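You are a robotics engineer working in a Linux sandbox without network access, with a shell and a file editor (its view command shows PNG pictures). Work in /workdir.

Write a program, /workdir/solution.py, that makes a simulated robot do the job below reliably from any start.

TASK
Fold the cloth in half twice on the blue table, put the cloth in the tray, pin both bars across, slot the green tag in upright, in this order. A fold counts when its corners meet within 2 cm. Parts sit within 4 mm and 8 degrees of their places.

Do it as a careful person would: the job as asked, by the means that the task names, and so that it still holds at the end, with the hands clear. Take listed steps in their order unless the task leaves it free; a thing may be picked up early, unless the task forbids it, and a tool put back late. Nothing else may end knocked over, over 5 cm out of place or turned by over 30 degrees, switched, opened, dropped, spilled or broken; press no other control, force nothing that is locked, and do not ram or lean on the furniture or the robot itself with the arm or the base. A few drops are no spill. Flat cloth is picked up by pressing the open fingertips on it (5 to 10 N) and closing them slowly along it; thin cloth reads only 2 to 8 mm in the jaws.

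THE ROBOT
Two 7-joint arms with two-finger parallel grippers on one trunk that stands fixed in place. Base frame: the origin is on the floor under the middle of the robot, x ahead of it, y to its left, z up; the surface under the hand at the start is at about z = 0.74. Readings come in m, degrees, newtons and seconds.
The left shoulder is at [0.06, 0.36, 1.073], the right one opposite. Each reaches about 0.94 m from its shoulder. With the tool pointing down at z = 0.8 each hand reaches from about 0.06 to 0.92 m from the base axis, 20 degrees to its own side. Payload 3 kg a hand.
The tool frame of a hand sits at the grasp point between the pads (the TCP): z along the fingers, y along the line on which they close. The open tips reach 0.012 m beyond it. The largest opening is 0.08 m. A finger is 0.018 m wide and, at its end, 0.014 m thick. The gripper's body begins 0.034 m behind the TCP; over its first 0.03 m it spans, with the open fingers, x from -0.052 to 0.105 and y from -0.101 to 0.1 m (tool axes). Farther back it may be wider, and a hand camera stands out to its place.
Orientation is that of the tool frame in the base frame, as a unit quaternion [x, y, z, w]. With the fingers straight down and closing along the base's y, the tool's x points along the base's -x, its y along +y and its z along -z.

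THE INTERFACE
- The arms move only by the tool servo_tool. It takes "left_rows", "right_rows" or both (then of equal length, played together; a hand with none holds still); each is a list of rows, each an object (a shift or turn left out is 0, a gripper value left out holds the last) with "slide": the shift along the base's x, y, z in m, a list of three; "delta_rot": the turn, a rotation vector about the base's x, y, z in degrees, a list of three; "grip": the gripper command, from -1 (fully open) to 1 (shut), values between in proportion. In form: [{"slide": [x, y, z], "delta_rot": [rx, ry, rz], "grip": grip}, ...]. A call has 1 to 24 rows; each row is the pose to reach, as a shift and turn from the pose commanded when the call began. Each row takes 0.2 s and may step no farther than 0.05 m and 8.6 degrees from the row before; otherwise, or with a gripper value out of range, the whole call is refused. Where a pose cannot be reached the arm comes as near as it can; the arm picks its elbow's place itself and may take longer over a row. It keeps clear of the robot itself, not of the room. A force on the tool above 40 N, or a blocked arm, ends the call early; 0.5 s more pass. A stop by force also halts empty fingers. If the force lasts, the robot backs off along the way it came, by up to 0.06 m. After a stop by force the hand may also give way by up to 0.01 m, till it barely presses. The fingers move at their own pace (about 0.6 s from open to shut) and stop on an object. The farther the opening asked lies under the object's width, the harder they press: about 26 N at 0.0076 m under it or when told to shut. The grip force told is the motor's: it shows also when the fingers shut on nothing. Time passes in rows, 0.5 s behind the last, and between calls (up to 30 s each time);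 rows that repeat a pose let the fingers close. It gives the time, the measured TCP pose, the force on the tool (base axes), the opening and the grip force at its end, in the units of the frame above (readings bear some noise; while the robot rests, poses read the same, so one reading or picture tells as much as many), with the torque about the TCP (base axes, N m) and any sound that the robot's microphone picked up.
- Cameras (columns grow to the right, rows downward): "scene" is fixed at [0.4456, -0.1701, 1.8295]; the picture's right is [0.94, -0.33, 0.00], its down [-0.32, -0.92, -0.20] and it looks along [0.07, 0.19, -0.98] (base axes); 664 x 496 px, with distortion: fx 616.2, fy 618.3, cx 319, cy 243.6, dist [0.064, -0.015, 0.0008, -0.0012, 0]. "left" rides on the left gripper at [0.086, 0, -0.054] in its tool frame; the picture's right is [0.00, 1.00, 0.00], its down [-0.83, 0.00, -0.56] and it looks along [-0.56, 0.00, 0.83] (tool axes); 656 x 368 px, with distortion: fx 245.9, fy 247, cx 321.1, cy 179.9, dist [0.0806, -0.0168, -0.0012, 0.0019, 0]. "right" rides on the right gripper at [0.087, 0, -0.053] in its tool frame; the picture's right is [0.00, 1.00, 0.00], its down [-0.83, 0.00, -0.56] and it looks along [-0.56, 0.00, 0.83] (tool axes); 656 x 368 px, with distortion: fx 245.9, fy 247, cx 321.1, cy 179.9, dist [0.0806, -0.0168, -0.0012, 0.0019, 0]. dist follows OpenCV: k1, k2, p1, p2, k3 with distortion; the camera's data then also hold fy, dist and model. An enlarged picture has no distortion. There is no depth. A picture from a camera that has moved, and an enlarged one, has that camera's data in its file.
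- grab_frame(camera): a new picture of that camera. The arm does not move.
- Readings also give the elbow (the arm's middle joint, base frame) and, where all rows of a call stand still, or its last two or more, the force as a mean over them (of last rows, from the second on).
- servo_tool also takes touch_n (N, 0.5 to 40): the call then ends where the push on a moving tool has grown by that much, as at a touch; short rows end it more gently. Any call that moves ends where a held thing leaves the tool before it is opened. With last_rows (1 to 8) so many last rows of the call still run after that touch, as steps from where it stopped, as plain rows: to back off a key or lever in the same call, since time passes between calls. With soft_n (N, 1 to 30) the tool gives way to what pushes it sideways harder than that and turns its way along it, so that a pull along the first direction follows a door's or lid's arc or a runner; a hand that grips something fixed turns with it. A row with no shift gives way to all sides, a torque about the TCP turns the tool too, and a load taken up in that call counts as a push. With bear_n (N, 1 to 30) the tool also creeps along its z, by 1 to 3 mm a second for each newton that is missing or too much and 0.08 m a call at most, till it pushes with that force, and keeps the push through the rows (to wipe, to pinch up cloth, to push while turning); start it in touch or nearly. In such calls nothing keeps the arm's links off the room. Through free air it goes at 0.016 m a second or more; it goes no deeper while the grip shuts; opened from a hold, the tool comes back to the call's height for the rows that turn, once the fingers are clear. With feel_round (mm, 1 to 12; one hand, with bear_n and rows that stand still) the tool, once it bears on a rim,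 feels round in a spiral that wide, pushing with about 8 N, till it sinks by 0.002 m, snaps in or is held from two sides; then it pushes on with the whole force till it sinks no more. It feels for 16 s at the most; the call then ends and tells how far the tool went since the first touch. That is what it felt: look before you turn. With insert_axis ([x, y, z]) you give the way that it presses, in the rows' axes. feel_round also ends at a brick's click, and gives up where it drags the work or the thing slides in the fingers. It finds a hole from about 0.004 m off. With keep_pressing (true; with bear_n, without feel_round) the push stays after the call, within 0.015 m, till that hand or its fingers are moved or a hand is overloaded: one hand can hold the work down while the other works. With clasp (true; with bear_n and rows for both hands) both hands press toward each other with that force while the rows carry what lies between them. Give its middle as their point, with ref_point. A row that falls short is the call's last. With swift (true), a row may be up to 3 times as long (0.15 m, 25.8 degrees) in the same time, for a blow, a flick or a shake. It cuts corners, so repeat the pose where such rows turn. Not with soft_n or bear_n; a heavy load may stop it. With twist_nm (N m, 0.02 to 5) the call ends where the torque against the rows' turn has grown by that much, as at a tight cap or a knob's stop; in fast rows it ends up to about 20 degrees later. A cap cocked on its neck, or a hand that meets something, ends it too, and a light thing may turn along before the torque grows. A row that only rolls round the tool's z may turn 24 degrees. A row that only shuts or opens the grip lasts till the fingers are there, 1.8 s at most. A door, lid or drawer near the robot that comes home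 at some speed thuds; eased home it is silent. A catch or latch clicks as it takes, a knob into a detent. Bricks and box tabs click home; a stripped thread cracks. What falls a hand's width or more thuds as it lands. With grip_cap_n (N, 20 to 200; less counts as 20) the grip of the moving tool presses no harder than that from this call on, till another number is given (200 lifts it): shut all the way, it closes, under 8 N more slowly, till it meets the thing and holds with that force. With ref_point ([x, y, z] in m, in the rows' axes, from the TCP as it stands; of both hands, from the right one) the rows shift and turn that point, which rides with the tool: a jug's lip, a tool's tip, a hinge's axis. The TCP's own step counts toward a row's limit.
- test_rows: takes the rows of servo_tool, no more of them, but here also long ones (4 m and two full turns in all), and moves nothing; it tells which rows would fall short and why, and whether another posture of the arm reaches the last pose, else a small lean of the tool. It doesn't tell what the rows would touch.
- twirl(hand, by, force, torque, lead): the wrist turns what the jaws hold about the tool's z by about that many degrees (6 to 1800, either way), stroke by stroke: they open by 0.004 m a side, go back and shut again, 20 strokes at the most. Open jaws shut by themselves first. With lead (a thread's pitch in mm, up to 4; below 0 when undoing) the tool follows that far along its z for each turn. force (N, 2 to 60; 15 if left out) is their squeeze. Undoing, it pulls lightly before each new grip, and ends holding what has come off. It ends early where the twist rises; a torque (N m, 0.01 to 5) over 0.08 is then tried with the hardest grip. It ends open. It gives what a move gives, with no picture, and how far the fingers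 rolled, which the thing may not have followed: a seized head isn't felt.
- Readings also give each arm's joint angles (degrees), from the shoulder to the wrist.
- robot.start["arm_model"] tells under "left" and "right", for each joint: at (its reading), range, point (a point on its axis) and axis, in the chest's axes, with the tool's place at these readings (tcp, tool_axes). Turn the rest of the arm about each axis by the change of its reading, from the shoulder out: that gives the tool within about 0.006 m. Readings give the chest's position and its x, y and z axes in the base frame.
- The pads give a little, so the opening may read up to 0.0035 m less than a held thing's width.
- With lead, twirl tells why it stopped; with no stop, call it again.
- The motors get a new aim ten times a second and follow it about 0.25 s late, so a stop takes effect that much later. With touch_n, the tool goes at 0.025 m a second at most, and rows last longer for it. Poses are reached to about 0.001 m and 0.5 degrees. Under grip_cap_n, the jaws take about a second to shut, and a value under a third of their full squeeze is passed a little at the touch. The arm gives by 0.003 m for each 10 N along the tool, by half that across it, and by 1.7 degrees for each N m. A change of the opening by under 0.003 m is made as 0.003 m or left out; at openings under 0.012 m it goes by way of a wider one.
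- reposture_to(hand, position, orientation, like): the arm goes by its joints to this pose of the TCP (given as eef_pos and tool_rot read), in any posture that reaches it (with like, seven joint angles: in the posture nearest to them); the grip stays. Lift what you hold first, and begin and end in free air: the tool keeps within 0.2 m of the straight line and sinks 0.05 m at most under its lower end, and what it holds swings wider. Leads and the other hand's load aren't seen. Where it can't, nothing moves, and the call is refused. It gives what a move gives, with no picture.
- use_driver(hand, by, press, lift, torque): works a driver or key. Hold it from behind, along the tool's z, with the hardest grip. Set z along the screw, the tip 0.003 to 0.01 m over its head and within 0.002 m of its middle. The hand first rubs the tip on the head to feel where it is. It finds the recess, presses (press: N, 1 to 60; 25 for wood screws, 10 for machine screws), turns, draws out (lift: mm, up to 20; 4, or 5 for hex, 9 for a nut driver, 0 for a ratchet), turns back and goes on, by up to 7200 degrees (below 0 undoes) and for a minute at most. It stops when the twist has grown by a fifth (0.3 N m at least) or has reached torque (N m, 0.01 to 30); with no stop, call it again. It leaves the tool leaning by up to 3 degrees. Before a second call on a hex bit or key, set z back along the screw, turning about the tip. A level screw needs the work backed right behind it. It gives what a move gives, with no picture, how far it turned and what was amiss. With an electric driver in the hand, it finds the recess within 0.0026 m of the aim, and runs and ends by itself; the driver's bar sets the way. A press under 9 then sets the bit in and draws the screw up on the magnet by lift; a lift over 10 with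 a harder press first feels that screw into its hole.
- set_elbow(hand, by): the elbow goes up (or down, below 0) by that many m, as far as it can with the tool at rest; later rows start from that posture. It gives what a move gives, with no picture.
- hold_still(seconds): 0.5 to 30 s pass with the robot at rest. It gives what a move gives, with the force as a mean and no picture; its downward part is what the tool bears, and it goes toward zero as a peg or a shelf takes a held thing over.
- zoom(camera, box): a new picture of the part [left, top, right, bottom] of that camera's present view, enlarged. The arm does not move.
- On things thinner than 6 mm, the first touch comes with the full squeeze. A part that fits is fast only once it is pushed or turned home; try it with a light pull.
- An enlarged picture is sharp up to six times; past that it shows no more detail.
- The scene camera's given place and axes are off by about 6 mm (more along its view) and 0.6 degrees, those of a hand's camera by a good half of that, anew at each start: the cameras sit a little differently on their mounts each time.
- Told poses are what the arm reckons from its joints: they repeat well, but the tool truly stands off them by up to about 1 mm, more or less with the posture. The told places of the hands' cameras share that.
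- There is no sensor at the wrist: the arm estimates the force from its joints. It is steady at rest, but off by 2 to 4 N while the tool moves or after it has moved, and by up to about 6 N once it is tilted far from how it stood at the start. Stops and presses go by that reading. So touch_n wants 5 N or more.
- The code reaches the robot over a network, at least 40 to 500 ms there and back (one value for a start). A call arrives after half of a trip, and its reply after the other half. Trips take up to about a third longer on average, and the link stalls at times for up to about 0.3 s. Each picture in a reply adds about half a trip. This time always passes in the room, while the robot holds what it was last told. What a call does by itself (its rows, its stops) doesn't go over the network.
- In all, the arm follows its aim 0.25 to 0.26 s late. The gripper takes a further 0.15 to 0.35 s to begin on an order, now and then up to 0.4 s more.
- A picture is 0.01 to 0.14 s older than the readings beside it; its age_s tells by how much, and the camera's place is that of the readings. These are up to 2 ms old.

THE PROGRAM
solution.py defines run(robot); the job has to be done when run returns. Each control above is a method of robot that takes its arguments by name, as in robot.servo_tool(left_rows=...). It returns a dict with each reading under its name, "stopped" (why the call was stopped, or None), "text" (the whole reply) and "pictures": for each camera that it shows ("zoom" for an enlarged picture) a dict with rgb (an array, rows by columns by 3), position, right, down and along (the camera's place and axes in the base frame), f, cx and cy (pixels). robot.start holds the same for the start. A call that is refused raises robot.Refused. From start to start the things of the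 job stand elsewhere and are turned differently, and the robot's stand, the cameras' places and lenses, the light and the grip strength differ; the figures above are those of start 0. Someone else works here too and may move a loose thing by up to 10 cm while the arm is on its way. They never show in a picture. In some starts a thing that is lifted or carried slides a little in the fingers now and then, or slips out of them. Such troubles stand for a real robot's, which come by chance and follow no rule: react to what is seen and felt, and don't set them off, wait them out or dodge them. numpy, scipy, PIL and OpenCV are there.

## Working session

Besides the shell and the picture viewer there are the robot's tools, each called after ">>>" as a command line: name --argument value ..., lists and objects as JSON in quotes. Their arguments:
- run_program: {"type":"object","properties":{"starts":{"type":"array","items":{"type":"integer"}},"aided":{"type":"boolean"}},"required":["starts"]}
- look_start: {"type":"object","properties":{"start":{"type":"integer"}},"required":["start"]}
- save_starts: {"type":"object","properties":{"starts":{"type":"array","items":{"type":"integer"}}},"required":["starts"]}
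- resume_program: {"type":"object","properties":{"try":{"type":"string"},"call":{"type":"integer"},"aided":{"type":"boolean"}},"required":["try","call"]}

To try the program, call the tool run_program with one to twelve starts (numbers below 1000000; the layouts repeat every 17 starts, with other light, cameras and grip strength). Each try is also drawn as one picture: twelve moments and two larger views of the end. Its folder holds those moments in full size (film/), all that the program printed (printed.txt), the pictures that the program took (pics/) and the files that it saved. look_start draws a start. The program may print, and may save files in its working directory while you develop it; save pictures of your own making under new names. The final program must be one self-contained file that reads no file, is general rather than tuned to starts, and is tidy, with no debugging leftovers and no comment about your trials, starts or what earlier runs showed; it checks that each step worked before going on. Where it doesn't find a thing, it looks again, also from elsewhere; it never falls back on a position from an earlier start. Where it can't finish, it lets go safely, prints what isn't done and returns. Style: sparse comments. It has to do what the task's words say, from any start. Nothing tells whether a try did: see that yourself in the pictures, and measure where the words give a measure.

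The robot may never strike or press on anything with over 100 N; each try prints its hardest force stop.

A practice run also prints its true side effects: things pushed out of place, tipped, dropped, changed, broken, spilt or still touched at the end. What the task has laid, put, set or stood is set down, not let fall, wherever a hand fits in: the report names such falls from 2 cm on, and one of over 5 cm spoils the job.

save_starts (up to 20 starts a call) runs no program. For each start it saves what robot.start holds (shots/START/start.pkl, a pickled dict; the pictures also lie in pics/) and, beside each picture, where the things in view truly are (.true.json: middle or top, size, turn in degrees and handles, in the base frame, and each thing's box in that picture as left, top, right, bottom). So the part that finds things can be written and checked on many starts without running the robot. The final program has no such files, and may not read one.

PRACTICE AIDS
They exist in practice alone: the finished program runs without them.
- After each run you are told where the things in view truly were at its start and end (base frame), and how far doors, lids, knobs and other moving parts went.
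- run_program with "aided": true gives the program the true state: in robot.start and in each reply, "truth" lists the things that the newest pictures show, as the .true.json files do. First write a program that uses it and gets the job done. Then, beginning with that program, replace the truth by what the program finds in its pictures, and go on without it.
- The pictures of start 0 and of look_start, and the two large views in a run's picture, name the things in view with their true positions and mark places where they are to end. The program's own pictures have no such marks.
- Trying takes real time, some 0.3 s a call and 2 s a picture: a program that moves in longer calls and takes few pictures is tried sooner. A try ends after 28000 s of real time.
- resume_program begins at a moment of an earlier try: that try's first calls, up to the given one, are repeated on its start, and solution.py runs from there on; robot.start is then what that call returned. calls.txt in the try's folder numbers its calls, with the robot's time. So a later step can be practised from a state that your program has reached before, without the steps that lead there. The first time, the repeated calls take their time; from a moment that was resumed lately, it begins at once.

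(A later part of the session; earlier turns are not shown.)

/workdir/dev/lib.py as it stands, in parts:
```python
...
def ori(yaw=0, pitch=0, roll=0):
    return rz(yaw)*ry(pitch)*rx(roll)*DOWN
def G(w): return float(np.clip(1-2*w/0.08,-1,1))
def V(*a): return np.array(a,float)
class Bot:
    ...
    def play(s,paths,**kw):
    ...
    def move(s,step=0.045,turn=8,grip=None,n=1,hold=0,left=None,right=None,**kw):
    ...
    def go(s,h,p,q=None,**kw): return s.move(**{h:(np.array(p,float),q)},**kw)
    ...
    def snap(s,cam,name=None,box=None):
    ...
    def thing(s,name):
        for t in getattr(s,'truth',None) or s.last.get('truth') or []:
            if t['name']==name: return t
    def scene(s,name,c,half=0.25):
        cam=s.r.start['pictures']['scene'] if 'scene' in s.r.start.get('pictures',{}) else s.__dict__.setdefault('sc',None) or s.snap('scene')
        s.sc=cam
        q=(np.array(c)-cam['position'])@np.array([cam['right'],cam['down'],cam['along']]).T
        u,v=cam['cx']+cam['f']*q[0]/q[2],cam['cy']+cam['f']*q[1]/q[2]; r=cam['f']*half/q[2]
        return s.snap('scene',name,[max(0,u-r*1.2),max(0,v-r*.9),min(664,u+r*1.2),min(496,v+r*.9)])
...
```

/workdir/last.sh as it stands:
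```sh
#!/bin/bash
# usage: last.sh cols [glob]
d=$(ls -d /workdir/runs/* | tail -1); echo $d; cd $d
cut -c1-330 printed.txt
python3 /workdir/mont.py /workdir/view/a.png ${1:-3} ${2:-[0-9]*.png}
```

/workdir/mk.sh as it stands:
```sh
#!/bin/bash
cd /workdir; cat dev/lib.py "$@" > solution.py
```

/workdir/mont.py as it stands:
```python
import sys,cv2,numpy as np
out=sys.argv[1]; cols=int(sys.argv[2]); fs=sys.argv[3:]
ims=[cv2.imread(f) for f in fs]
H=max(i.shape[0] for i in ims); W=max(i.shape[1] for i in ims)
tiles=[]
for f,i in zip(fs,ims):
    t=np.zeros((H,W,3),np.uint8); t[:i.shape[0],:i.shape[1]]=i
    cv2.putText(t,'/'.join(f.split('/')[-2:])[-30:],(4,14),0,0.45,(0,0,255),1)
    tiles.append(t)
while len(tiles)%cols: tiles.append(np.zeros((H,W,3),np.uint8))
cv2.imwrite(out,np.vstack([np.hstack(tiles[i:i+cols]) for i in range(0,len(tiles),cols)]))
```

>>> run_program --starts '[0]' --aided true

```text
start 0: the program ran to its end; ended at 44 s after 31 calls; force stops 1, the hardest at 40 N; side effects: none; picture: runs/004_start0/film.png
truly, at the start (base frame, m): cloth middle [0.53, -0.129, 0.741], its own corners [[0.395, 0.058, 0.741], [0.396, -0.302, 0.742], [0.656, -0.311, 0.741], [0.655, 0.049, 0.741]], 100% lying open; blue table top [0.649, 0.315, 0.74], turned -90.0 degrees; tray top [0.545, 0.215, 0.744], turned -90.0 degrees; keeper bar middle [0.703, -0.179, 0.748], turned -86.0 degrees; keeper bar middle [0.805, -0.166, 0.748], turned -99.0 degrees; green tag middle [0.705, 0.03, 0.78], turned -90.0 degrees; tray middle [0.539, 0.215, 0.767], turned -90.0 degrees; leaflet middle [0.843, 0.325, 0.873], turned -90.0 degrees; swatch pad middle [0.6, 0.415, 0.752], turned -180.0 degrees; binding roll middle [0.46, 0.415, 0.756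], turned 90.0 degrees; red tag middle [0.765, 0.03, 0.78], turned -90.0 degrees; brown mailer right inner wall middle [0.52, 0.514, 0.741], turned to 0.0 degrees (shut 90.0, open 0.0); brown mailer right wall top middle [0.52, 0.545, 0.741], turned to 0.0 degrees (shut 90.0, open 0.0); brown mailer right back ear middle [0.612, 0.582, 0.741], turned to 0.0 degrees (shut 90.0, open 0.0); brown mailer right outer wall middle [0.52, 0.578, 0.741], turned to 0.0 degrees (shut 90.0, open 0.0)
truly, at the end (base frame, m): cloth middle [0.52, -0.144, 0.743], its own corners [[0.377, 0.029, 0.741], [0.41, -0.267, 0.741], [0.643, -0.324, 0.741], [0.637, 0.036, 0.741]], 96% lying open; blue table top [0.649, 0.315, 0.74], turned -90.0 degrees; tray top [0.545, 0.215, 0.744], turned -90.0 degrees; keeper bar middle [0.703, -0.179, 0.748], turned -86.0 degrees; keeper bar middle [0.805, -0.166, 0.748], turned -99.0 degrees; green tag middle [0.705, 0.03, 0.78], turned -90.0 degrees; tray middle [0.539, 0.215, 0.767], turned -90.0 degrees; red tag middle [0.765, 0.03, 0.78], turned -90.0 degrees; label roll middle [0.89, -0.055, 0.76], turned 90.0 degrees; label roll middle [0.898, -0.13, 0.76], turned 90.0 degrees; label roll middle [0.89, -0.205, 0.76], turned 90.0 degrees
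truly, parts that move: brown mailer right inner wall turns from 90 (shut) to 0 (open) degrees: 0 at the start, 0 to 0 on the way, 0 at the end; brown mailer right wall top turns from 90 (shut) to 0 (open) degrees: 0 at the start, 0 to 0 on the way, 0 at the end; brown mailer right back ear turns from 90 (shut) to 0 (open) degrees: 0 at the start, 0 to 0 on the way, 0 at the end; brown mailer right outer wall turns from 90 (shut) to 0 (open) degrees: 0 at the start, 0 to 0 on the way, 0 at the end
42], [0.655, -0.312, 0.741], [0.654, 0.048, 0.741]] top 0.747 open 1.0 ctr [0.529, -0.131, 0.741]
t=24.8 r p=[ 0.4301 -0.2402  0.753 ] c=[ 0.4298 -0.2401  0.7525] F=[-1.3  0.9 -0.6] w=0.0291 gf=0.3 
   >> ['stops so far: 1, the hardest at 40 N']
b cloth [[0.393, 0.054, 0.741], [0.395, -0.296, 0.742], [0.654, -0.312, 0.741], [0.653, 0.048, 0.741]] top 0.751 open 1.0 ctr [0.529, -0.131, 0.741]
t=26.8 r p=[ 0.4302 -0.2401  0.7528] c=[ 0.4298 -0.2401  0.7525] F=[-0.1  1.   1.8] w=0.0192 gf=0.5 
   >> ['stops so far: 1, the hardest at 40 N']
b cloth [[0.388, 0.048, 0.741], [0.395, -0.291, 0.742], [0.652, -0.314, 0.741], [0.649, 0.046, 0.741]] top 0.755 open 1.0 ctr [0.527, -0.134, 0.741]
t=29.1 r p=[ 0.4301 -0.2401  0.753 ] c=[ 0.4298 -0.2401  0.7525] F=[-0.3  0.9 -0.3] w=0.0086 gf=0.2 
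   >> ['stops so far: 1, the hardest at 40 N']
b cloth [[0.384, 0.042, 0.741], [0.395, -0.286, 0.742], [0.649, -0.317, 0.741], [0.645, 0.043, 0.741]] top 0.756 open 0.99 ctr [0.525, -0.136, 0.741]
t=35.6 r p=[ 0.4302 -0.2401  0.7528] c=[ 0.4298 -0.2401  0.7525] F=[-0.6  1.1  1.8] w=0.0023 gf=13.9 
   >> ['stops so far: 1, the hardest at 40 N']
b cloth [[0.384, 0.042, 0.741], [0.396, -0.283, 0.742], [0.648, -0.317, 0.741], [0.645, 0.043, 0.741]] top 0.756 open 0.98 ctr [0.525, -0.136, 0.741]
t=37.4 r p=[ 0.4394 -0.2403  0.8127] c=[ 0.4398 -0.2401  0.8125] F=[-2.1 -0.6 -1.2] w=0.0023 gf=13.8 
   >> ['stops so far: 1, the hardest at 40 N']
c cloth [[0.376, 0.025, 0.741], [0.406, -0.24, 0.756], [0.636, -0.322, 0.741], [0.636, 0.036, 0.741]] top 0.815 open 0.89 ctr [0.523, -0.142, 0.751]
c cloth [[0.376, 0.025, 0.741], [0.406, -0.24, 0.756], [0.636, -0.322, 0.741], [0.636, 0.036, 0.741]] top 0.815 open 0.89 ctr [0.523, -0.142, 0.751]
t=39.5 r p=[ 0.4301 -0.2401  0.758 ] c=[ 0.4298 -0.2401  0.7575] F=[-0.7 -0.7 -0.1] w=0.0023 gf=14.1 
   >> ['stops so far: 1, the hardest at 40 N']
t=41.4 r p=[ 0.4302 -0.2402  0.7576] c=[ 0.4298 -0.2401  0.7575] F=[-0.3 -1.6 -0.1] w=0.0403 gf=0.0 
   >> ['stops so far: 1, the hardest at 40 N']
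t=42.7 r p=[ 0.4298 -0.2405  0.807 ] c=[ 0.4298 -0.2401  0.8075] F=[-1.2 -1.1 -2.5] w=0.0403 gf=0.1 
   >> ['stops so far: 1, the hardest at 40 N']
d cloth [[0.377, 0.029, 0.741], [0.41, -0.267, 0.741], [0.643, -0.324, 0.741], [0.637, 0.036, 0.741]] top 0.767 open 0.96 ctr [0.52, -0.144, 0.743]
d cloth [[0.377, 0.029, 0.741], [0.41, -0.267, 0.741], [0.643, -0.324, 0.741], [0.637, 0.036, 0.741]] top 0.767 open 0.96 ctr [0.52, -0.144, 0.743]
real 57.41382431983948
```

```bash
cd /workdir; ./last.sh 3
```

```text
/workdir/runs/004_start0
t=3.1 l p=[ 0.4694 -0.0609  0.83  ] c=[ 0.47 -0.06  0.83] F=[ 1.6  0.2 -0.5] w=0.0401 gf=0.1 | r p=[ 0.4296 -0.2402  0.7801] c=[ 0.43 -0.24  0.78] F=[-1.7 -1.3  0.6] w=0.0401 gf=0.0 
t=5.1 l p=[ 0.4696 -0.0608  0.83  ] c=[ 0.47 -0.06  0.83] F=[ 1.1  0.2 -0.7] w=0.08 gf=0.1 
t=7.7 r p=[ 0.4301 -0.2401  0.7532] c=[ 0.4301 -0.2401  0.7532] F=[-1.  -1.4 -0.7] w=0.0401 gf=0.0 stopped in row 8 (right hand): the force on the tool changed by as much as was asked; the 
t=8.9 r p=[ 0.4303 -0.2399  0.753 ] c=[ 0.4303 -0.2399  0.753 ] F=[-0.1 -0.6  2.2] w=0.0401 gf=0.1 
t=10.3 r p=[ 0.4296 -0.2396  0.7527] c=[ 0.4296 -0.2396  0.7527] F=[-5.2 -2.6 27.8] w=0.0401 gf=0.2 
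t=11.6 r p=[ 0.4298 -0.2398  0.7527] c=[ 0.4298 -0.2398  0.7527] F=[-6.3 -2.6 22.9] w=0.0401 gf=0.0 
t=14.2 r p=[ 0.4296 -0.2398  0.7572] c=[ 0.4298 -0.2398  0.7577] F=[-1.9  0.6 -0.5] w=0.0401 gf=0.1 
t=15.8 r p=[ 0.4296 -0.24    0.7531] c=[ 0.4296 -0.24    0.7531] F=[-1.1 -0.4  0.9] w=0.0401 gf=0.0 stopped in row 4 (right hand): the force on the tool changed by as much as was asked; the 
t=17.2 r p=[ 0.4297 -0.24    0.7528] c=[ 0.4296 -0.24    0.7524] F=[-1.1 -0.7  3.2] w=0.0401 gf=0.1 
t=18.5 r p=[ 0.4297 -0.24    0.7528] c=[ 0.4296 -0.24    0.7517] F=[-1.1 -0.7  3. ] w=0.0401 gf=0.1 
t=19.8 r p=[ 0.4294 -0.24    0.753 ] c=[ 0.4296 -0.24    0.751 ] F=[-0.9 -1.4  1.3] w=0.0401 gf=0.1 
t=21.0 r p=[ 0.4298 -0.2401  0.7525] c=[ 0.4298 -0.2401  0.7525] F=[-4.5  1.7  9.4] w=0.0401 gf=0.1 stopped in row 3 (right hand): the force on the tool passed its limit at 40 N (the reading
   >> ['stops so far: 1, the hardest at 40 N']
t=22.7 r p=[ 0.4301 -0.2402  0.7529] c=[ 0.4298 -0.2401  0.7525] F=[-1.3  0.9  0. ] w=0.034 gf=0.2 
   >> ['stops so far: 1, the hardest at 40 N']
b cloth [[0.393, 0.055, 0.741], [0.396, -0.299, 0.742], [0.655, -0.312, 0.741], [0.654, 0.048, 0.741]] top 0.747 open 1.0 ctr [0.529, -0.131, 0.741]
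t=24.8 r p=[ 0.4301 -0.2402  0.753 ] c=[ 0.4298 -0.2401  0.7525] F=[-1.3  0.9 -0.6] w=0.0291 gf=0.3 
   >> ['stops so far: 1, the hardest at 40 N']
b cloth [[0.393, 0.054, 0.741], [0.395, -0.296, 0.742], [0.654, -0.312, 0.741], [0.653, 0.048, 0.741]] top 0.751 open 1.0 ctr [0.529, -0.131, 0.741]
t=26.8 r p=[ 0.4302 -0.2401  0.7528] c=[ 0.4298 -0.2401  0.7525] F=[-0.1  1.   1.8] w=0.0192 gf=0.5 
   >> ['stops so far: 1, the hardest at 40 N']
b cloth [[0.388, 0.048, 0.741], [0.395, -0.291, 0.742], [0.652, -0.314, 0.741], [0.649, 0.046, 0.741]] top 0.755 open 1.0 ctr [0.527, -0.134, 0.741]
t=29.1 r p=[ 0.4301 -0.2401  0.753 ] c=[ 0.4298 -0.2401  0.7525] F=[-0.3  0.9 -0.3] w=0.0086 gf=0.2 
   >> ['stops so far: 1, the hardest at 40 N']
b cloth [[0.384, 0.042, 0.741], [0.395, -0.286, 0.742], [0.649, -0.317, 0.741], [0.645, 0.043, 0.741]] top 0.756 open 0.99 ctr [0.525, -0.136, 0.741]
t=35.6 r p=[ 0.4302 -0.2401  0.7528] c=[ 0.4298 -0.2401  0.7525] F=[-0.6  1.1  1.8] w=0.0023 gf=13.9 
   >> ['stops so far: 1, the hardest at 40 N']
b cloth [[0.384, 0.042, 0.741], [0.396, -0.283, 0.742], [0.648, -0.317, 0.741], [0.645, 0.043, 0.741]] top 0.756 open 0.98 ctr [0.525, -0.136, 0.741]
t=37.4 r p=[ 0.4394 -0.2403  0.8127] c=[ 0.4398 -0.2401  0.8125] F=[-2.1 -0.6 -1.2] w=0.0023 gf=13.8 
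   >> ['stops so far: 1, the hardest at 40 N']
c cloth [[0.376, 0.025, 0.741], [0.406, -0.24, 0.756], [0.636, -0.322, 0.741], [0.636, 0.036, 0.741]] top 0.815 open 0.89 ctr [0.523, -0.142, 0.751]
c cloth [[0.376, 0.025, 0.741], [0.406, -0.24, 0.756], [0.636, -0.322, 0.741], [0.636, 0.036, 0.741]] top 0.815 open 0.89 ctr [0.523, -0.142, 0.751]
t=39.5 r p=[ 0.4301 -0.2401  0.758 ] c=[ 0.4298 -0.2401  0.7575] F=[-0.7 -0.7 -0.1] w=0.0023 gf=14.1 
   >> ['stops so far: 1, the hardest at 40 N']
t=41.4 r p=[ 0.4302 -0.2402  0.7576] c=[ 0.4298 -0.2401  0.7575] F=[-0.3 -1.6 -0.1] w=0.0403 gf=0.0 
   >> ['stops so far: 1, the hardest at 40 N']
t=42.7 r p=[ 0.4298 -0.2405  0.807 ] c=[ 0.4298 -0.2401  0.8075] F=[-1.2 -1.1 -2.5] w=0.0403 gf=0.1 
   >> ['stops so far: 1, the hardest at 40 N']
d cloth [[0.377, 0.029, 0.741], [0.41, -0.267, 0.741], [0.643, -0.324, 0.741], [0.637, 0.036, 0.741]] top 0.767 open 0.96 ctr [0.52, -0.144, 0.743]
d cloth [[0.377, 0.029, 0.741], [0.41, -0.267, 0.741], [0.643, -0.324, 0.741], [0.637, 0.036, 0.741]] top 0.767 open 0.96 ctr [0.52, -0.144, 0.743]
real 57.41382431983948
```

View /workdir/view/a.png

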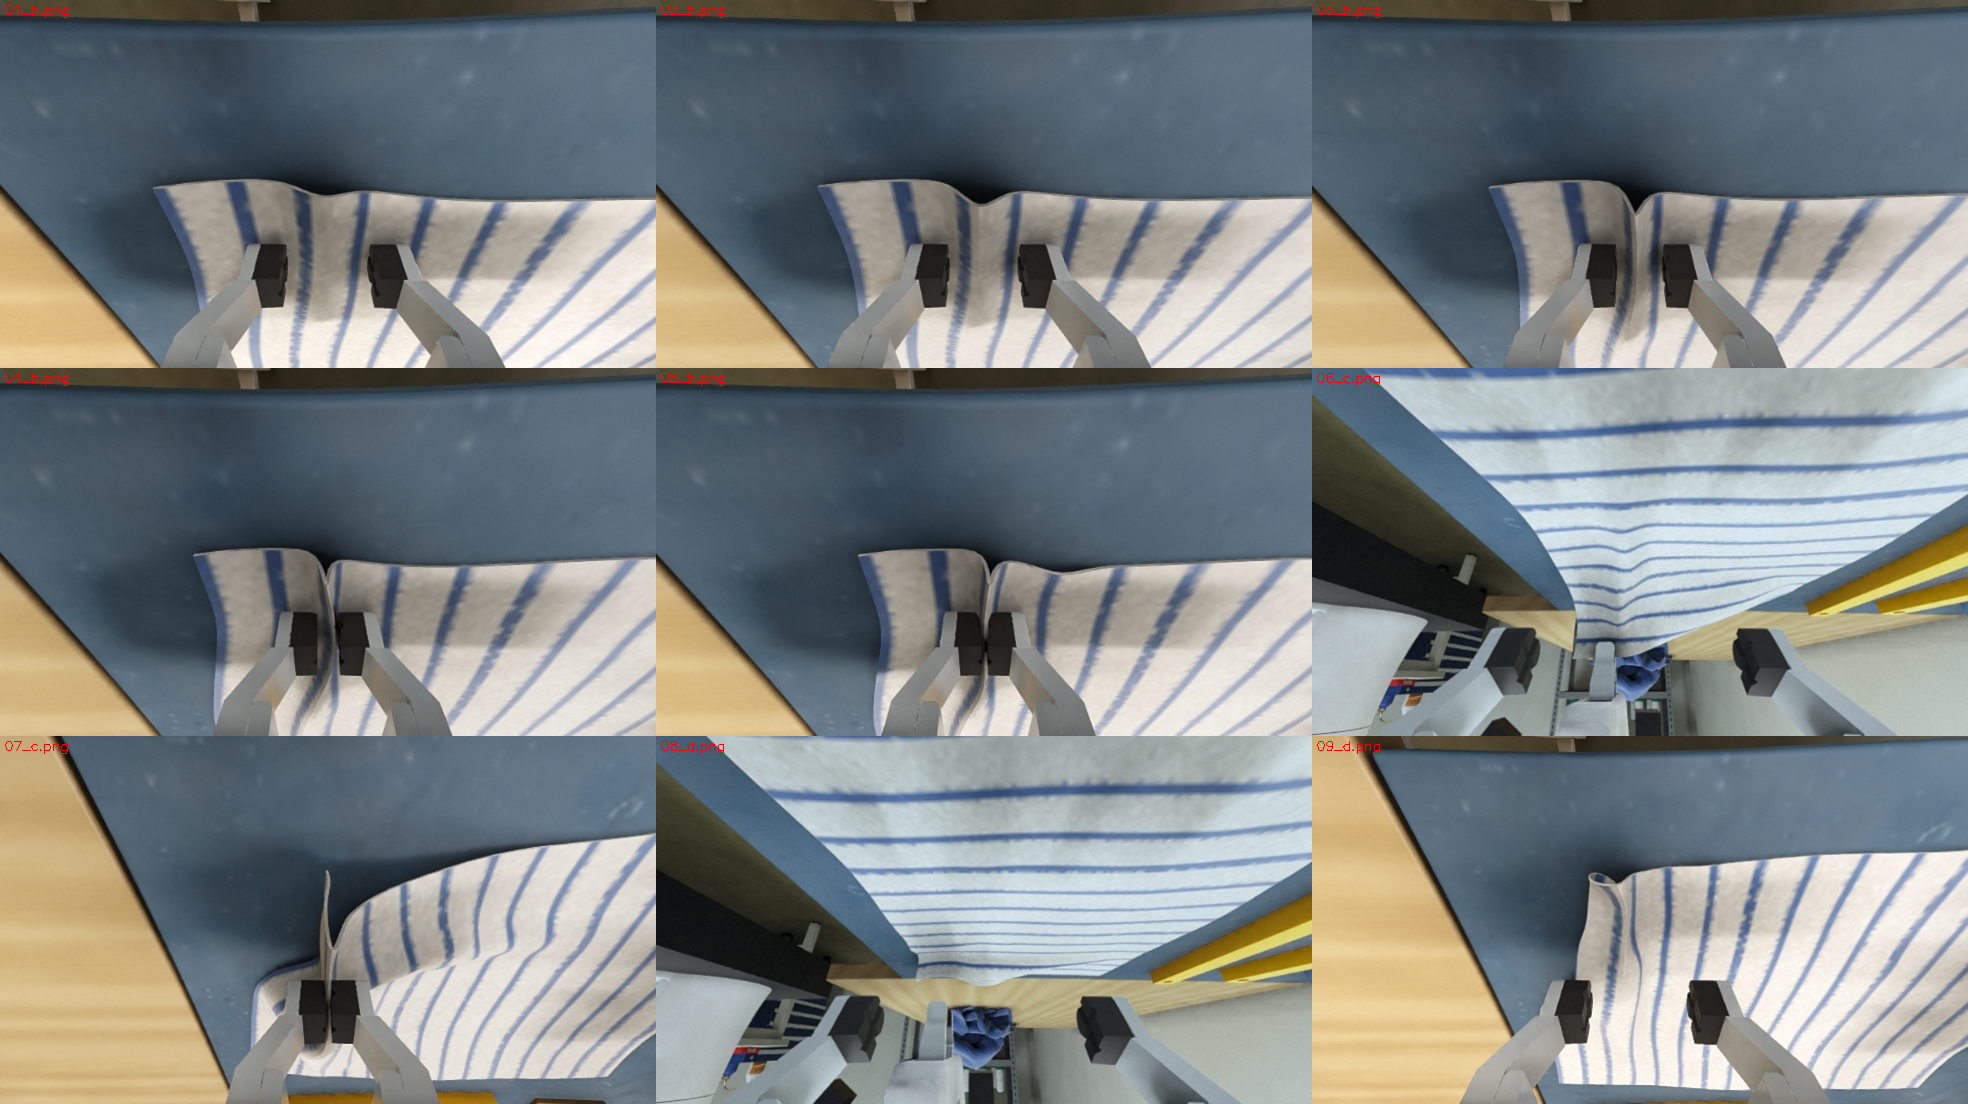

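```bash
cd /workdir; cat >> dev/lib.py <<'EOF'
def unit(v): return v/np.linalg.norm(v)
Z=V(0,0,1)
def corners(b):
    c=np.array(b.thing('cloth')['own_corners']); c[:,2]=0.74
    m=c.mean(0); out={}
    for p in c: out[('n' if p[0]<m[0] else 'f')+('l' if p[1]>m[1] else 'r')]=p
    return out
EOF
cat > dev/e2.py <<'EOF'
def run(robot):
    b=Bot(robot); t0=time.time()
    c=corners(b); w0=0.026; IN=0.005
    H={'left':('nl','fl',1),'right':('nr','fr',-1)}
    ey=unit(c['nl']-c['nr']); ex=V(ey[1],-ey[0],0); yaw=np.degrees(np.arctan2(ex[1],ex[0]))
    T0,T1=0,0
    P={h:c[a]+ex*IN-s*ey*(w0/2+0.006) for h,(a,f,s) in H.items()}
    b.move(**{h:(P[h]+Z*0.08,ori(yaw,T0)) for h in H},grip=G(w0))
    b.move(**{h:(P[h]+Z*0.022,ori(yaw,T0)) for h in H},step=0.02)
    for h in H: b.go(h,b.cmd[h][0]-V(0,0,0.015),step=0.002,touch_n=5)
    for h in H: b.snap(h,'touch')
    n=8
    b.play({h:[(b.cmd[h][0]-Z*0.0003-H[h][2]*ey*w0/2*min(1,(i+1)/n),b.cmd[h][1],G(w0*max(0,1-(i+1)/n))) for i in range(n+4)] for h in H})
    for h in H: b.snap(h,'pinch')
    S={h:b.cmd[h][0] for h in H}
    E={h:c[f]-ex*IN-s*ey*(w0+0.006)+Z*0.025 for h,(a,f,s) in H.items()}
    N=20; paths={}
    for h in H:
        r=np.linalg.norm((E[h]-S[h])[:2])/2
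        paths[h]=[(S[h]+(E[h]-S[h])*(1-np.cos(np.pi*t))/2+Z*0.8*r*np.sin(np.pi*t),ori(yaw,T0+(T1-T0)*t),1) for t in np.arange(1,N+1)/N]
    b.play({h:p[:10] for h,p in paths.items()})
    for h in H: b.snap(h,'mid')
    b.play({h:p[10:] for h,p in paths.items()})
    for h in H: b.snap(h,'end')
    b.play({h:[(b.cmd[h][0]+H[h][2]*ey*w0/2*min(1,(i+1)/4),b.cmd[h][1],G(w0*min(1,(i+1)/4))) for i in range(6)] for h in H})
    for h in H: b.snap(h,'open')
    b.move(**{h:(b.cmd[h][0]+Z*0.06,None) for h in H},step=0.02)
    for h in H: b.snap(h,'up')
    b.move(left=(V(0.45,0.5,1.0),ori()),right=(V(0.45,-0.55,1.0),ori()))
    b.scene('scene',[0.53,-0.13,0.74],0.22)
    print('real',time.time()-t0)
EOF
./mk.sh dev/e2.py
```

```text
(no output)
```

>>> run_program --starts '[0]' --aided true

```text
start 0: the program ran to its end; ended at 28 s after 23 calls; force stops 0; side effects: none; picture: runs/005_start0/film.png
truly, at the start (base frame, m): cloth middle [0.53, -0.129, 0.741], its own corners [[0.395, 0.058, 0.741], [0.396, -0.302, 0.742], [0.656, -0.311, 0.741], [0.655, 0.049, 0.741]], 100% lying open; blue table top [0.649, 0.315, 0.74], turned -90.0 degrees; tray top [0.545, 0.215, 0.744], turned -90.0 degrees; keeper bar middle [0.703, -0.179, 0.748], turned -86.0 degrees; keeper bar middle [0.805, -0.166, 0.748], turned -99.0 degrees; green tag middle [0.705, 0.03, 0.78], turned -90.0 degrees; tray middle [0.539, 0.215, 0.767], turned -90.0 degrees; leaflet middle [0.843, 0.325, 0.873], turned -90.0 degrees; swatch pad middle [0.6, 0.415, 0.752], turned -180.0 degrees; binding roll middle [0.46, 0.415, 0.756], turned 90.0 degrees; red tag middle [0.765, 0.03, 0.78], turned -90.0 degrees; brown mailer right inner wall middle [0.52, 0.514, 0.741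], turned to 0.0 degrees (shut 90.0, open 0.0); brown mailer right wall top middle [0.52, 0.545, 0.741], turned to 0.0 degrees (shut 90.0, open 0.0); brown mailer right back ear middle [0.612, 0.582, 0.741], turned to 0.0 degrees (shut 90.0, open 0.0); brown mailer right outer wall middle [0.52, 0.578, 0.741], turned to 0.0 degrees (shut 90.0, open 0.0)
truly, at the end (base frame, m): cloth middle [0.53, -0.13, 0.741], its own corners [[0.394, 0.054, 0.741], [0.397, -0.299, 0.742], [0.655, -0.311, 0.741], [0.654, 0.049, 0.741]], 100% lying open; blue table top [0.649, 0.315, 0.74], turned -90.0 degrees; tray top [0.545, 0.215, 0.744], turned -90.0 degrees; keeper bar middle [0.703, -0.179, 0.748], turned -86.0 degrees; keeper bar middle [0.805, -0.166, 0.748], turned -99.0 degrees; green tag middle [0.708, 0.03, 0.78], turned -90.0 degrees; binding roll middle [0.46, 0.415, 0.756], turned 90.0 degrees; brown mailer right inner wall middle [0.52, 0.514, 0.741], turned to 0.0 degrees (shut 90.0, open 0.0); brown mailer right wall top middle [0.52, 0.545, 0.741], turned to 0.0 degrees (shut 90.0, open 0.0); brown mailer right front ear middle [0.428, 0.582, 0.741], turned to -0.0 degrees (shut 90.0, open 0.0); brown mailer right outer wall middle [0.52, 0.578, 0.741], turned to 0.0 degrees (shut 90.0, open 0.0); blue t-shirt middle [0.464, -0.744, 0.786], its own corners (two of the hem, then the upper outer ends) [[0.562, -0.786, 0.742], [0.53, -0.768, 0.741], [0.561, -0.704, 0.77], [0.56, -0.718, 0.744]], the middle of its top edge [0.405, -0.723, 0.819], 13% lying open; swatch pad middle [0.6, 0.415, 0.752], turned -180.0 degrees; brown mailer right back ear middle [0.612, 0.582, 0.741], turned to 0.0 degrees (shut 90.0, open 0.0); brown mailer front wall middle [0.427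, 0.71, 0.741], turned to 0.0 degrees (shut 90.0, open 0.0); brown mailer middle [0.52, 0.71, 0.741], turned -90.0 degrees
truly, parts that move: brown mailer right inner wall turns from 90 (shut) to 0 (open) degrees: 0 at the start, 0 to 0 on the way, 0 at the end; brown mailer right wall top turns from 90 (shut) to 0 (open) degrees: 0 at the start, 0 to 0 on the way, 0 at the end; brown mailer right back ear turns from 90 (shut) to 0 (open) degrees: 0 at the start, 0 to 0 on the way, 0 at the end; brown mailer right outer wall turns from 90 (shut) to 0 (open) degrees: 0 at the start, 0 to 0 on the way, 0 at the end; brown mailer right front ear turns from 90 (shut) to 0 (open) degrees: -0 at the start, -0 to -0 on the way, -0 at the end; brown mailer front wall turns from 90 (shut) to 0 (open) degrees: 0 at the start, 0 to 0 on the way, 0 at the end
654, 0.049, 0.741]] top 0.742 open 1.0 ctr [0.53, -0.13, 0.741]
pinch cloth [[0.394, 0.05, 0.741], [0.396, -0.29, 0.741], [0.655, -0.311, 0.741], [0.654, 0.049, 0.741]] top 0.742 open 1.0 ctr [0.53, -0.13, 0.741]
t=15.6 l p=[0.5251 0.0213 0.8595] c=[0.5252 0.0215 0.8595] F=[-1.8  1.2 -0.5] w=0.0 gf=20.2 | r p=[ 0.5252 -0.2745  0.8592] c=[ 0.5259 -0.2744  0.8589] F=[-1.5 -1.2  0.3] w=0.0 gf=20.4 
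mid cloth [[0.394, 0.054, 0.741], [0.397, -0.299, 0.742], [0.655, -0.311, 0.741], [0.654, 0.049, 0.741]] top 0.743 open 1.0 ctr [0.53, -0.13, 0.741]
mid cloth [[0.394, 0.054, 0.741], [0.397, -0.299, 0.742], [0.655, -0.311, 0.741], [0.654, 0.049, 0.741]] top 0.743 open 1.0 ctr [0.53, -0.13, 0.741]
t=19.1 l p=[0.6499 0.0169 0.7649] c=[0.6501 0.017  0.765 ] F=[-0.2  0.7  0.4] w=0.0 gf=20.9 | r p=[ 0.6506 -0.2793  0.7652] c=[ 0.6509 -0.279   0.765 ] F=[-0.5  0.   0.2] w=0.0 gf=20.5 
end cloth [[0.394, 0.054, 0.741], [0.397, -0.299, 0.742], [0.655, -0.311, 0.741], [0.654, 0.049, 0.741]] top 0.743 open 1.0 ctr [0.53, -0.13, 0.741]
end cloth [[0.394, 0.054, 0.741], [0.397, -0.299, 0.742], [0.655, -0.311, 0.741], [0.654, 0.049, 0.741]] top 0.743 open 1.0 ctr [0.53, -0.13, 0.741]
t=21.7 l p=[0.6505 0.0298 0.7645] c=[0.6501 0.03   0.765 ] F=[0.  1.1 0.1] w=0.026 gf=0.0 | r p=[ 0.6508 -0.2924  0.765 ] c=[ 0.6509 -0.292   0.765 ] F=[-1.   1.6 -0.1] w=0.026 gf=0.0 
open cloth [[0.394, 0.054, 0.741], [0.397, -0.299, 0.742], [0.655, -0.311, 0.741], [0.654, 0.049, 0.741]] top 0.743 open 1.0 ctr [0.53, -0.13, 0.741]
open cloth [[0.394, 0.054, 0.741], [0.397, -0.299, 0.742], [0.655, -0.311, 0.741], [0.654, 0.049, 0.741]] top 0.743 open 1.0 ctr [0.53, -0.13, 0.741]
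t=23.7 l p=[0.65   0.0302 0.8248] c=[0.6501 0.03   0.825 ] F=[ 0.5  0.1 -1.6] w=0.026 gf=0.1 | r p=[ 0.6503 -0.2923  0.8239] c=[ 0.6509 -0.292   0.825 ] F=[-1.1  0.7 -0.8] w=0.026 gf=0.0 
up cloth [[0.394, 0.054, 0.741], [0.397, -0.299, 0.742], [0.655, -0.311, 0.741], [0.654, 0.049, 0.741]] top 0.743 open 1.0 ctr [0.53, -0.13, 0.741]
up cloth [[0.394, 0.054, 0.741], [0.397, -0.299, 0.742], [0.655, -0.311, 0.741], [0.654, 0.049, 0.741]] top 0.743 open 1.0 ctr [0.53, -0.13, 0.741]
t=27.7 l p=[0.4494 0.4998 0.9998] c=[0.45 0.5  1.  ] F=[ 1.7  0.1 -0.2] w=0.026 gf=0.1 | r p=[ 0.4494 -0.5501  1.0001] c=[ 0.45 -0.55  1.  ] F=[-2.6  0.9  0.4] w=0.026 gf=0.0 
scene cloth [[0.394, 0.054, 0.741], [0.397, -0.299, 0.742], [0.655, -0.311, 0.741], [0.654, 0.049, 0.741]] top 0.743 open 1.0 ctr [0.53, -0.13, 0.741]
real 44.30500149726868
```

```bash
cd /workdir; ./last.sh 4
```

```text
/workdir/runs/005_start0
t=2.7 l p=[0.3993 0.0382 0.8196] c=[0.4001 0.039  0.82  ] F=[ 0.3  0.4 -0.3] w=0.026 gf=0.2 | r p=[ 0.4001 -0.283   0.82  ] c=[ 0.4009 -0.283   0.82  ] F=[-0.7 -1.1 -1. ] w=0.026 gf=0.0 
t=4.0 l p=[0.4005 0.0387 0.7627] c=[0.4001 0.039  0.762 ] F=[-0.2  0.9 -0.1] w=0.026 gf=0.0 | r p=[ 0.4007 -0.283   0.7617] c=[ 0.4009 -0.283   0.762 ] F=[-0.8 -1.3  0.1] w=0.026 gf=0.1 
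t=6.2 l p=[0.4003 0.039  0.7543] c=[0.4003 0.039  0.7543] F=[1.1 0.4 0.4] w=0.026 gf=0.1 stopped in row 7 (left hand): the force on the tool changed by as much as was asked; the c
t=8.4 r p=[ 0.4009 -0.2828  0.753 ] c=[ 0.4009 -0.2828  0.753 ] F=[ 0.1 -0.9  1.4] w=0.026 gf=0.1 stopped in row 8 (right hand): the force on the tool changed by as much as was asked; the 
touch cloth [[0.395, 0.058, 0.741], [0.396, -0.302, 0.741], [0.656, -0.311, 0.741], [0.655, 0.049, 0.741]] top 0.742 open 1.0 ctr [0.53, -0.129, 0.741]
touch cloth [[0.395, 0.058, 0.741], [0.396, -0.302, 0.741], [0.656, -0.311, 0.741], [0.655, 0.049, 0.741]] top 0.743 open 1.0 ctr [0.53, -0.129, 0.741]
t=12.2 l p=[0.4002 0.0257 0.7542] c=[0.4003 0.026  0.754 ] F=[1.1 0.8 0.6] w=0.0 gf=20.4 | r p=[ 0.401  -0.2698  0.753 ] c=[ 0.4009 -0.2698  0.7527] F=[ 0.3 -2.8  2.6] w=0.0 gf=20.4 
pinch cloth [[0.394, 0.05, 0.741], [0.396, -0.29, 0.741], [0.655, -0.311, 0.741], [0.654, 0.049, 0.741]] top 0.742 open 1.0 ctr [0.53, -0.13, 0.741]
pinch cloth [[0.394, 0.05, 0.741], [0.396, -0.29, 0.741], [0.655, -0.311, 0.741], [0.654, 0.049, 0.741]] top 0.742 open 1.0 ctr [0.53, -0.13, 0.741]
t=15.6 l p=[0.5251 0.0213 0.8595] c=[0.5252 0.0215 0.8595] F=[-1.8  1.2 -0.5] w=0.0 gf=20.2 | r p=[ 0.5252 -0.2745  0.8592] c=[ 0.5259 -0.2744  0.8589] F=[-1.5 -1.2  0.3] w=0.0 gf=20.4 
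mid cloth [[0.394, 0.054, 0.741], [0.397, -0.299, 0.742], [0.655, -0.311, 0.741], [0.654, 0.049, 0.741]] top 0.743 open 1.0 ctr [0.53, -0.13, 0.741]
mid cloth [[0.394, 0.054, 0.741], [0.397, -0.299, 0.742], [0.655, -0.311, 0.741], [0.654, 0.049, 0.741]] top 0.743 open 1.0 ctr [0.53, -0.13, 0.741]
t=19.1 l p=[0.6499 0.0169 0.7649] c=[0.6501 0.017  0.765 ] F=[-0.2  0.7  0.4] w=0.0 gf=20.9 | r p=[ 0.6506 -0.2793  0.7652] c=[ 0.6509 -0.279   0.765 ] F=[-0.5  0.   0.2] w=0.0 gf=20.5 
end cloth [[0.394, 0.054, 0.741], [0.397, -0.299, 0.742], [0.655, -0.311, 0.741], [0.654, 0.049, 0.741]] top 0.743 open 1.0 ctr [0.53, -0.13, 0.741]
end cloth [[0.394, 0.054, 0.741], [0.397, -0.299, 0.742], [0.655, -0.311, 0.741], [0.654, 0.049, 0.741]] top 0.743 open 1.0 ctr [0.53, -0.13, 0.741]
t=21.7 l p=[0.6505 0.0298 0.7645] c=[0.6501 0.03   0.765 ] F=[0.  1.1 0.1] w=0.026 gf=0.0 | r p=[ 0.6508 -0.2924  0.765 ] c=[ 0.6509 -0.292   0.765 ] F=[-1.   1.6 -0.1] w=0.026 gf=0.0 
open cloth [[0.394, 0.054, 0.741], [0.397, -0.299, 0.742], [0.655, -0.311, 0.741], [0.654, 0.049, 0.741]] top 0.743 open 1.0 ctr [0.53, -0.13, 0.741]
open cloth [[0.394, 0.054, 0.741], [0.397, -0.299, 0.742], [0.655, -0.311, 0.741], [0.654, 0.049, 0.741]] top 0.743 open 1.0 ctr [0.53, -0.13, 0.741]
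t=23.7 l p=[0.65   0.0302 0.8248] c=[0.6501 0.03   0.825 ] F=[ 0.5  0.1 -1.6] w=0.026 gf=0.1 | r p=[ 0.6503 -0.2923  0.8239] c=[ 0.6509 -0.292   0.825 ] F=[-1.1  0.7 -0.8] w=0.026 gf=0.0 
up cloth [[0.394, 0.054, 0.741], [0.397, -0.299, 0.742], [0.655, -0.311, 0.741], [0.654, 0.049, 0.741]] top 0.743 open 1.0 ctr [0.53, -0.13, 0.741]
up cloth [[0.394, 0.054, 0.741], [0.397, -0.299, 0.742], [0.655, -0.311, 0.741], [0.654, 0.049, 0.741]] top 0.743 open 1.0 ctr [0.53, -0.13, 0.741]
t=27.7 l p=[0.4494 0.4998 0.9998] c=[0.45 0.5  1.  ] F=[ 1.7  0.1 -0.2] w=0.026 gf=0.1 | r p=[ 0.4494 -0.5501  1.0001] c=[ 0.45 -0.55  1.  ] F=[-2.6  0.9  0.4] w=0.026 gf=0.0 
scene cloth [[0.394, 0.054, 0.741], [0.397, -0.299, 0.742], [0.655, -0.311, 0.741], [0.654, 0.049, 0.741]] top 0.743 open 1.0 ctr [0.53, -0.13, 0.741]
real 44.30500149726868
```

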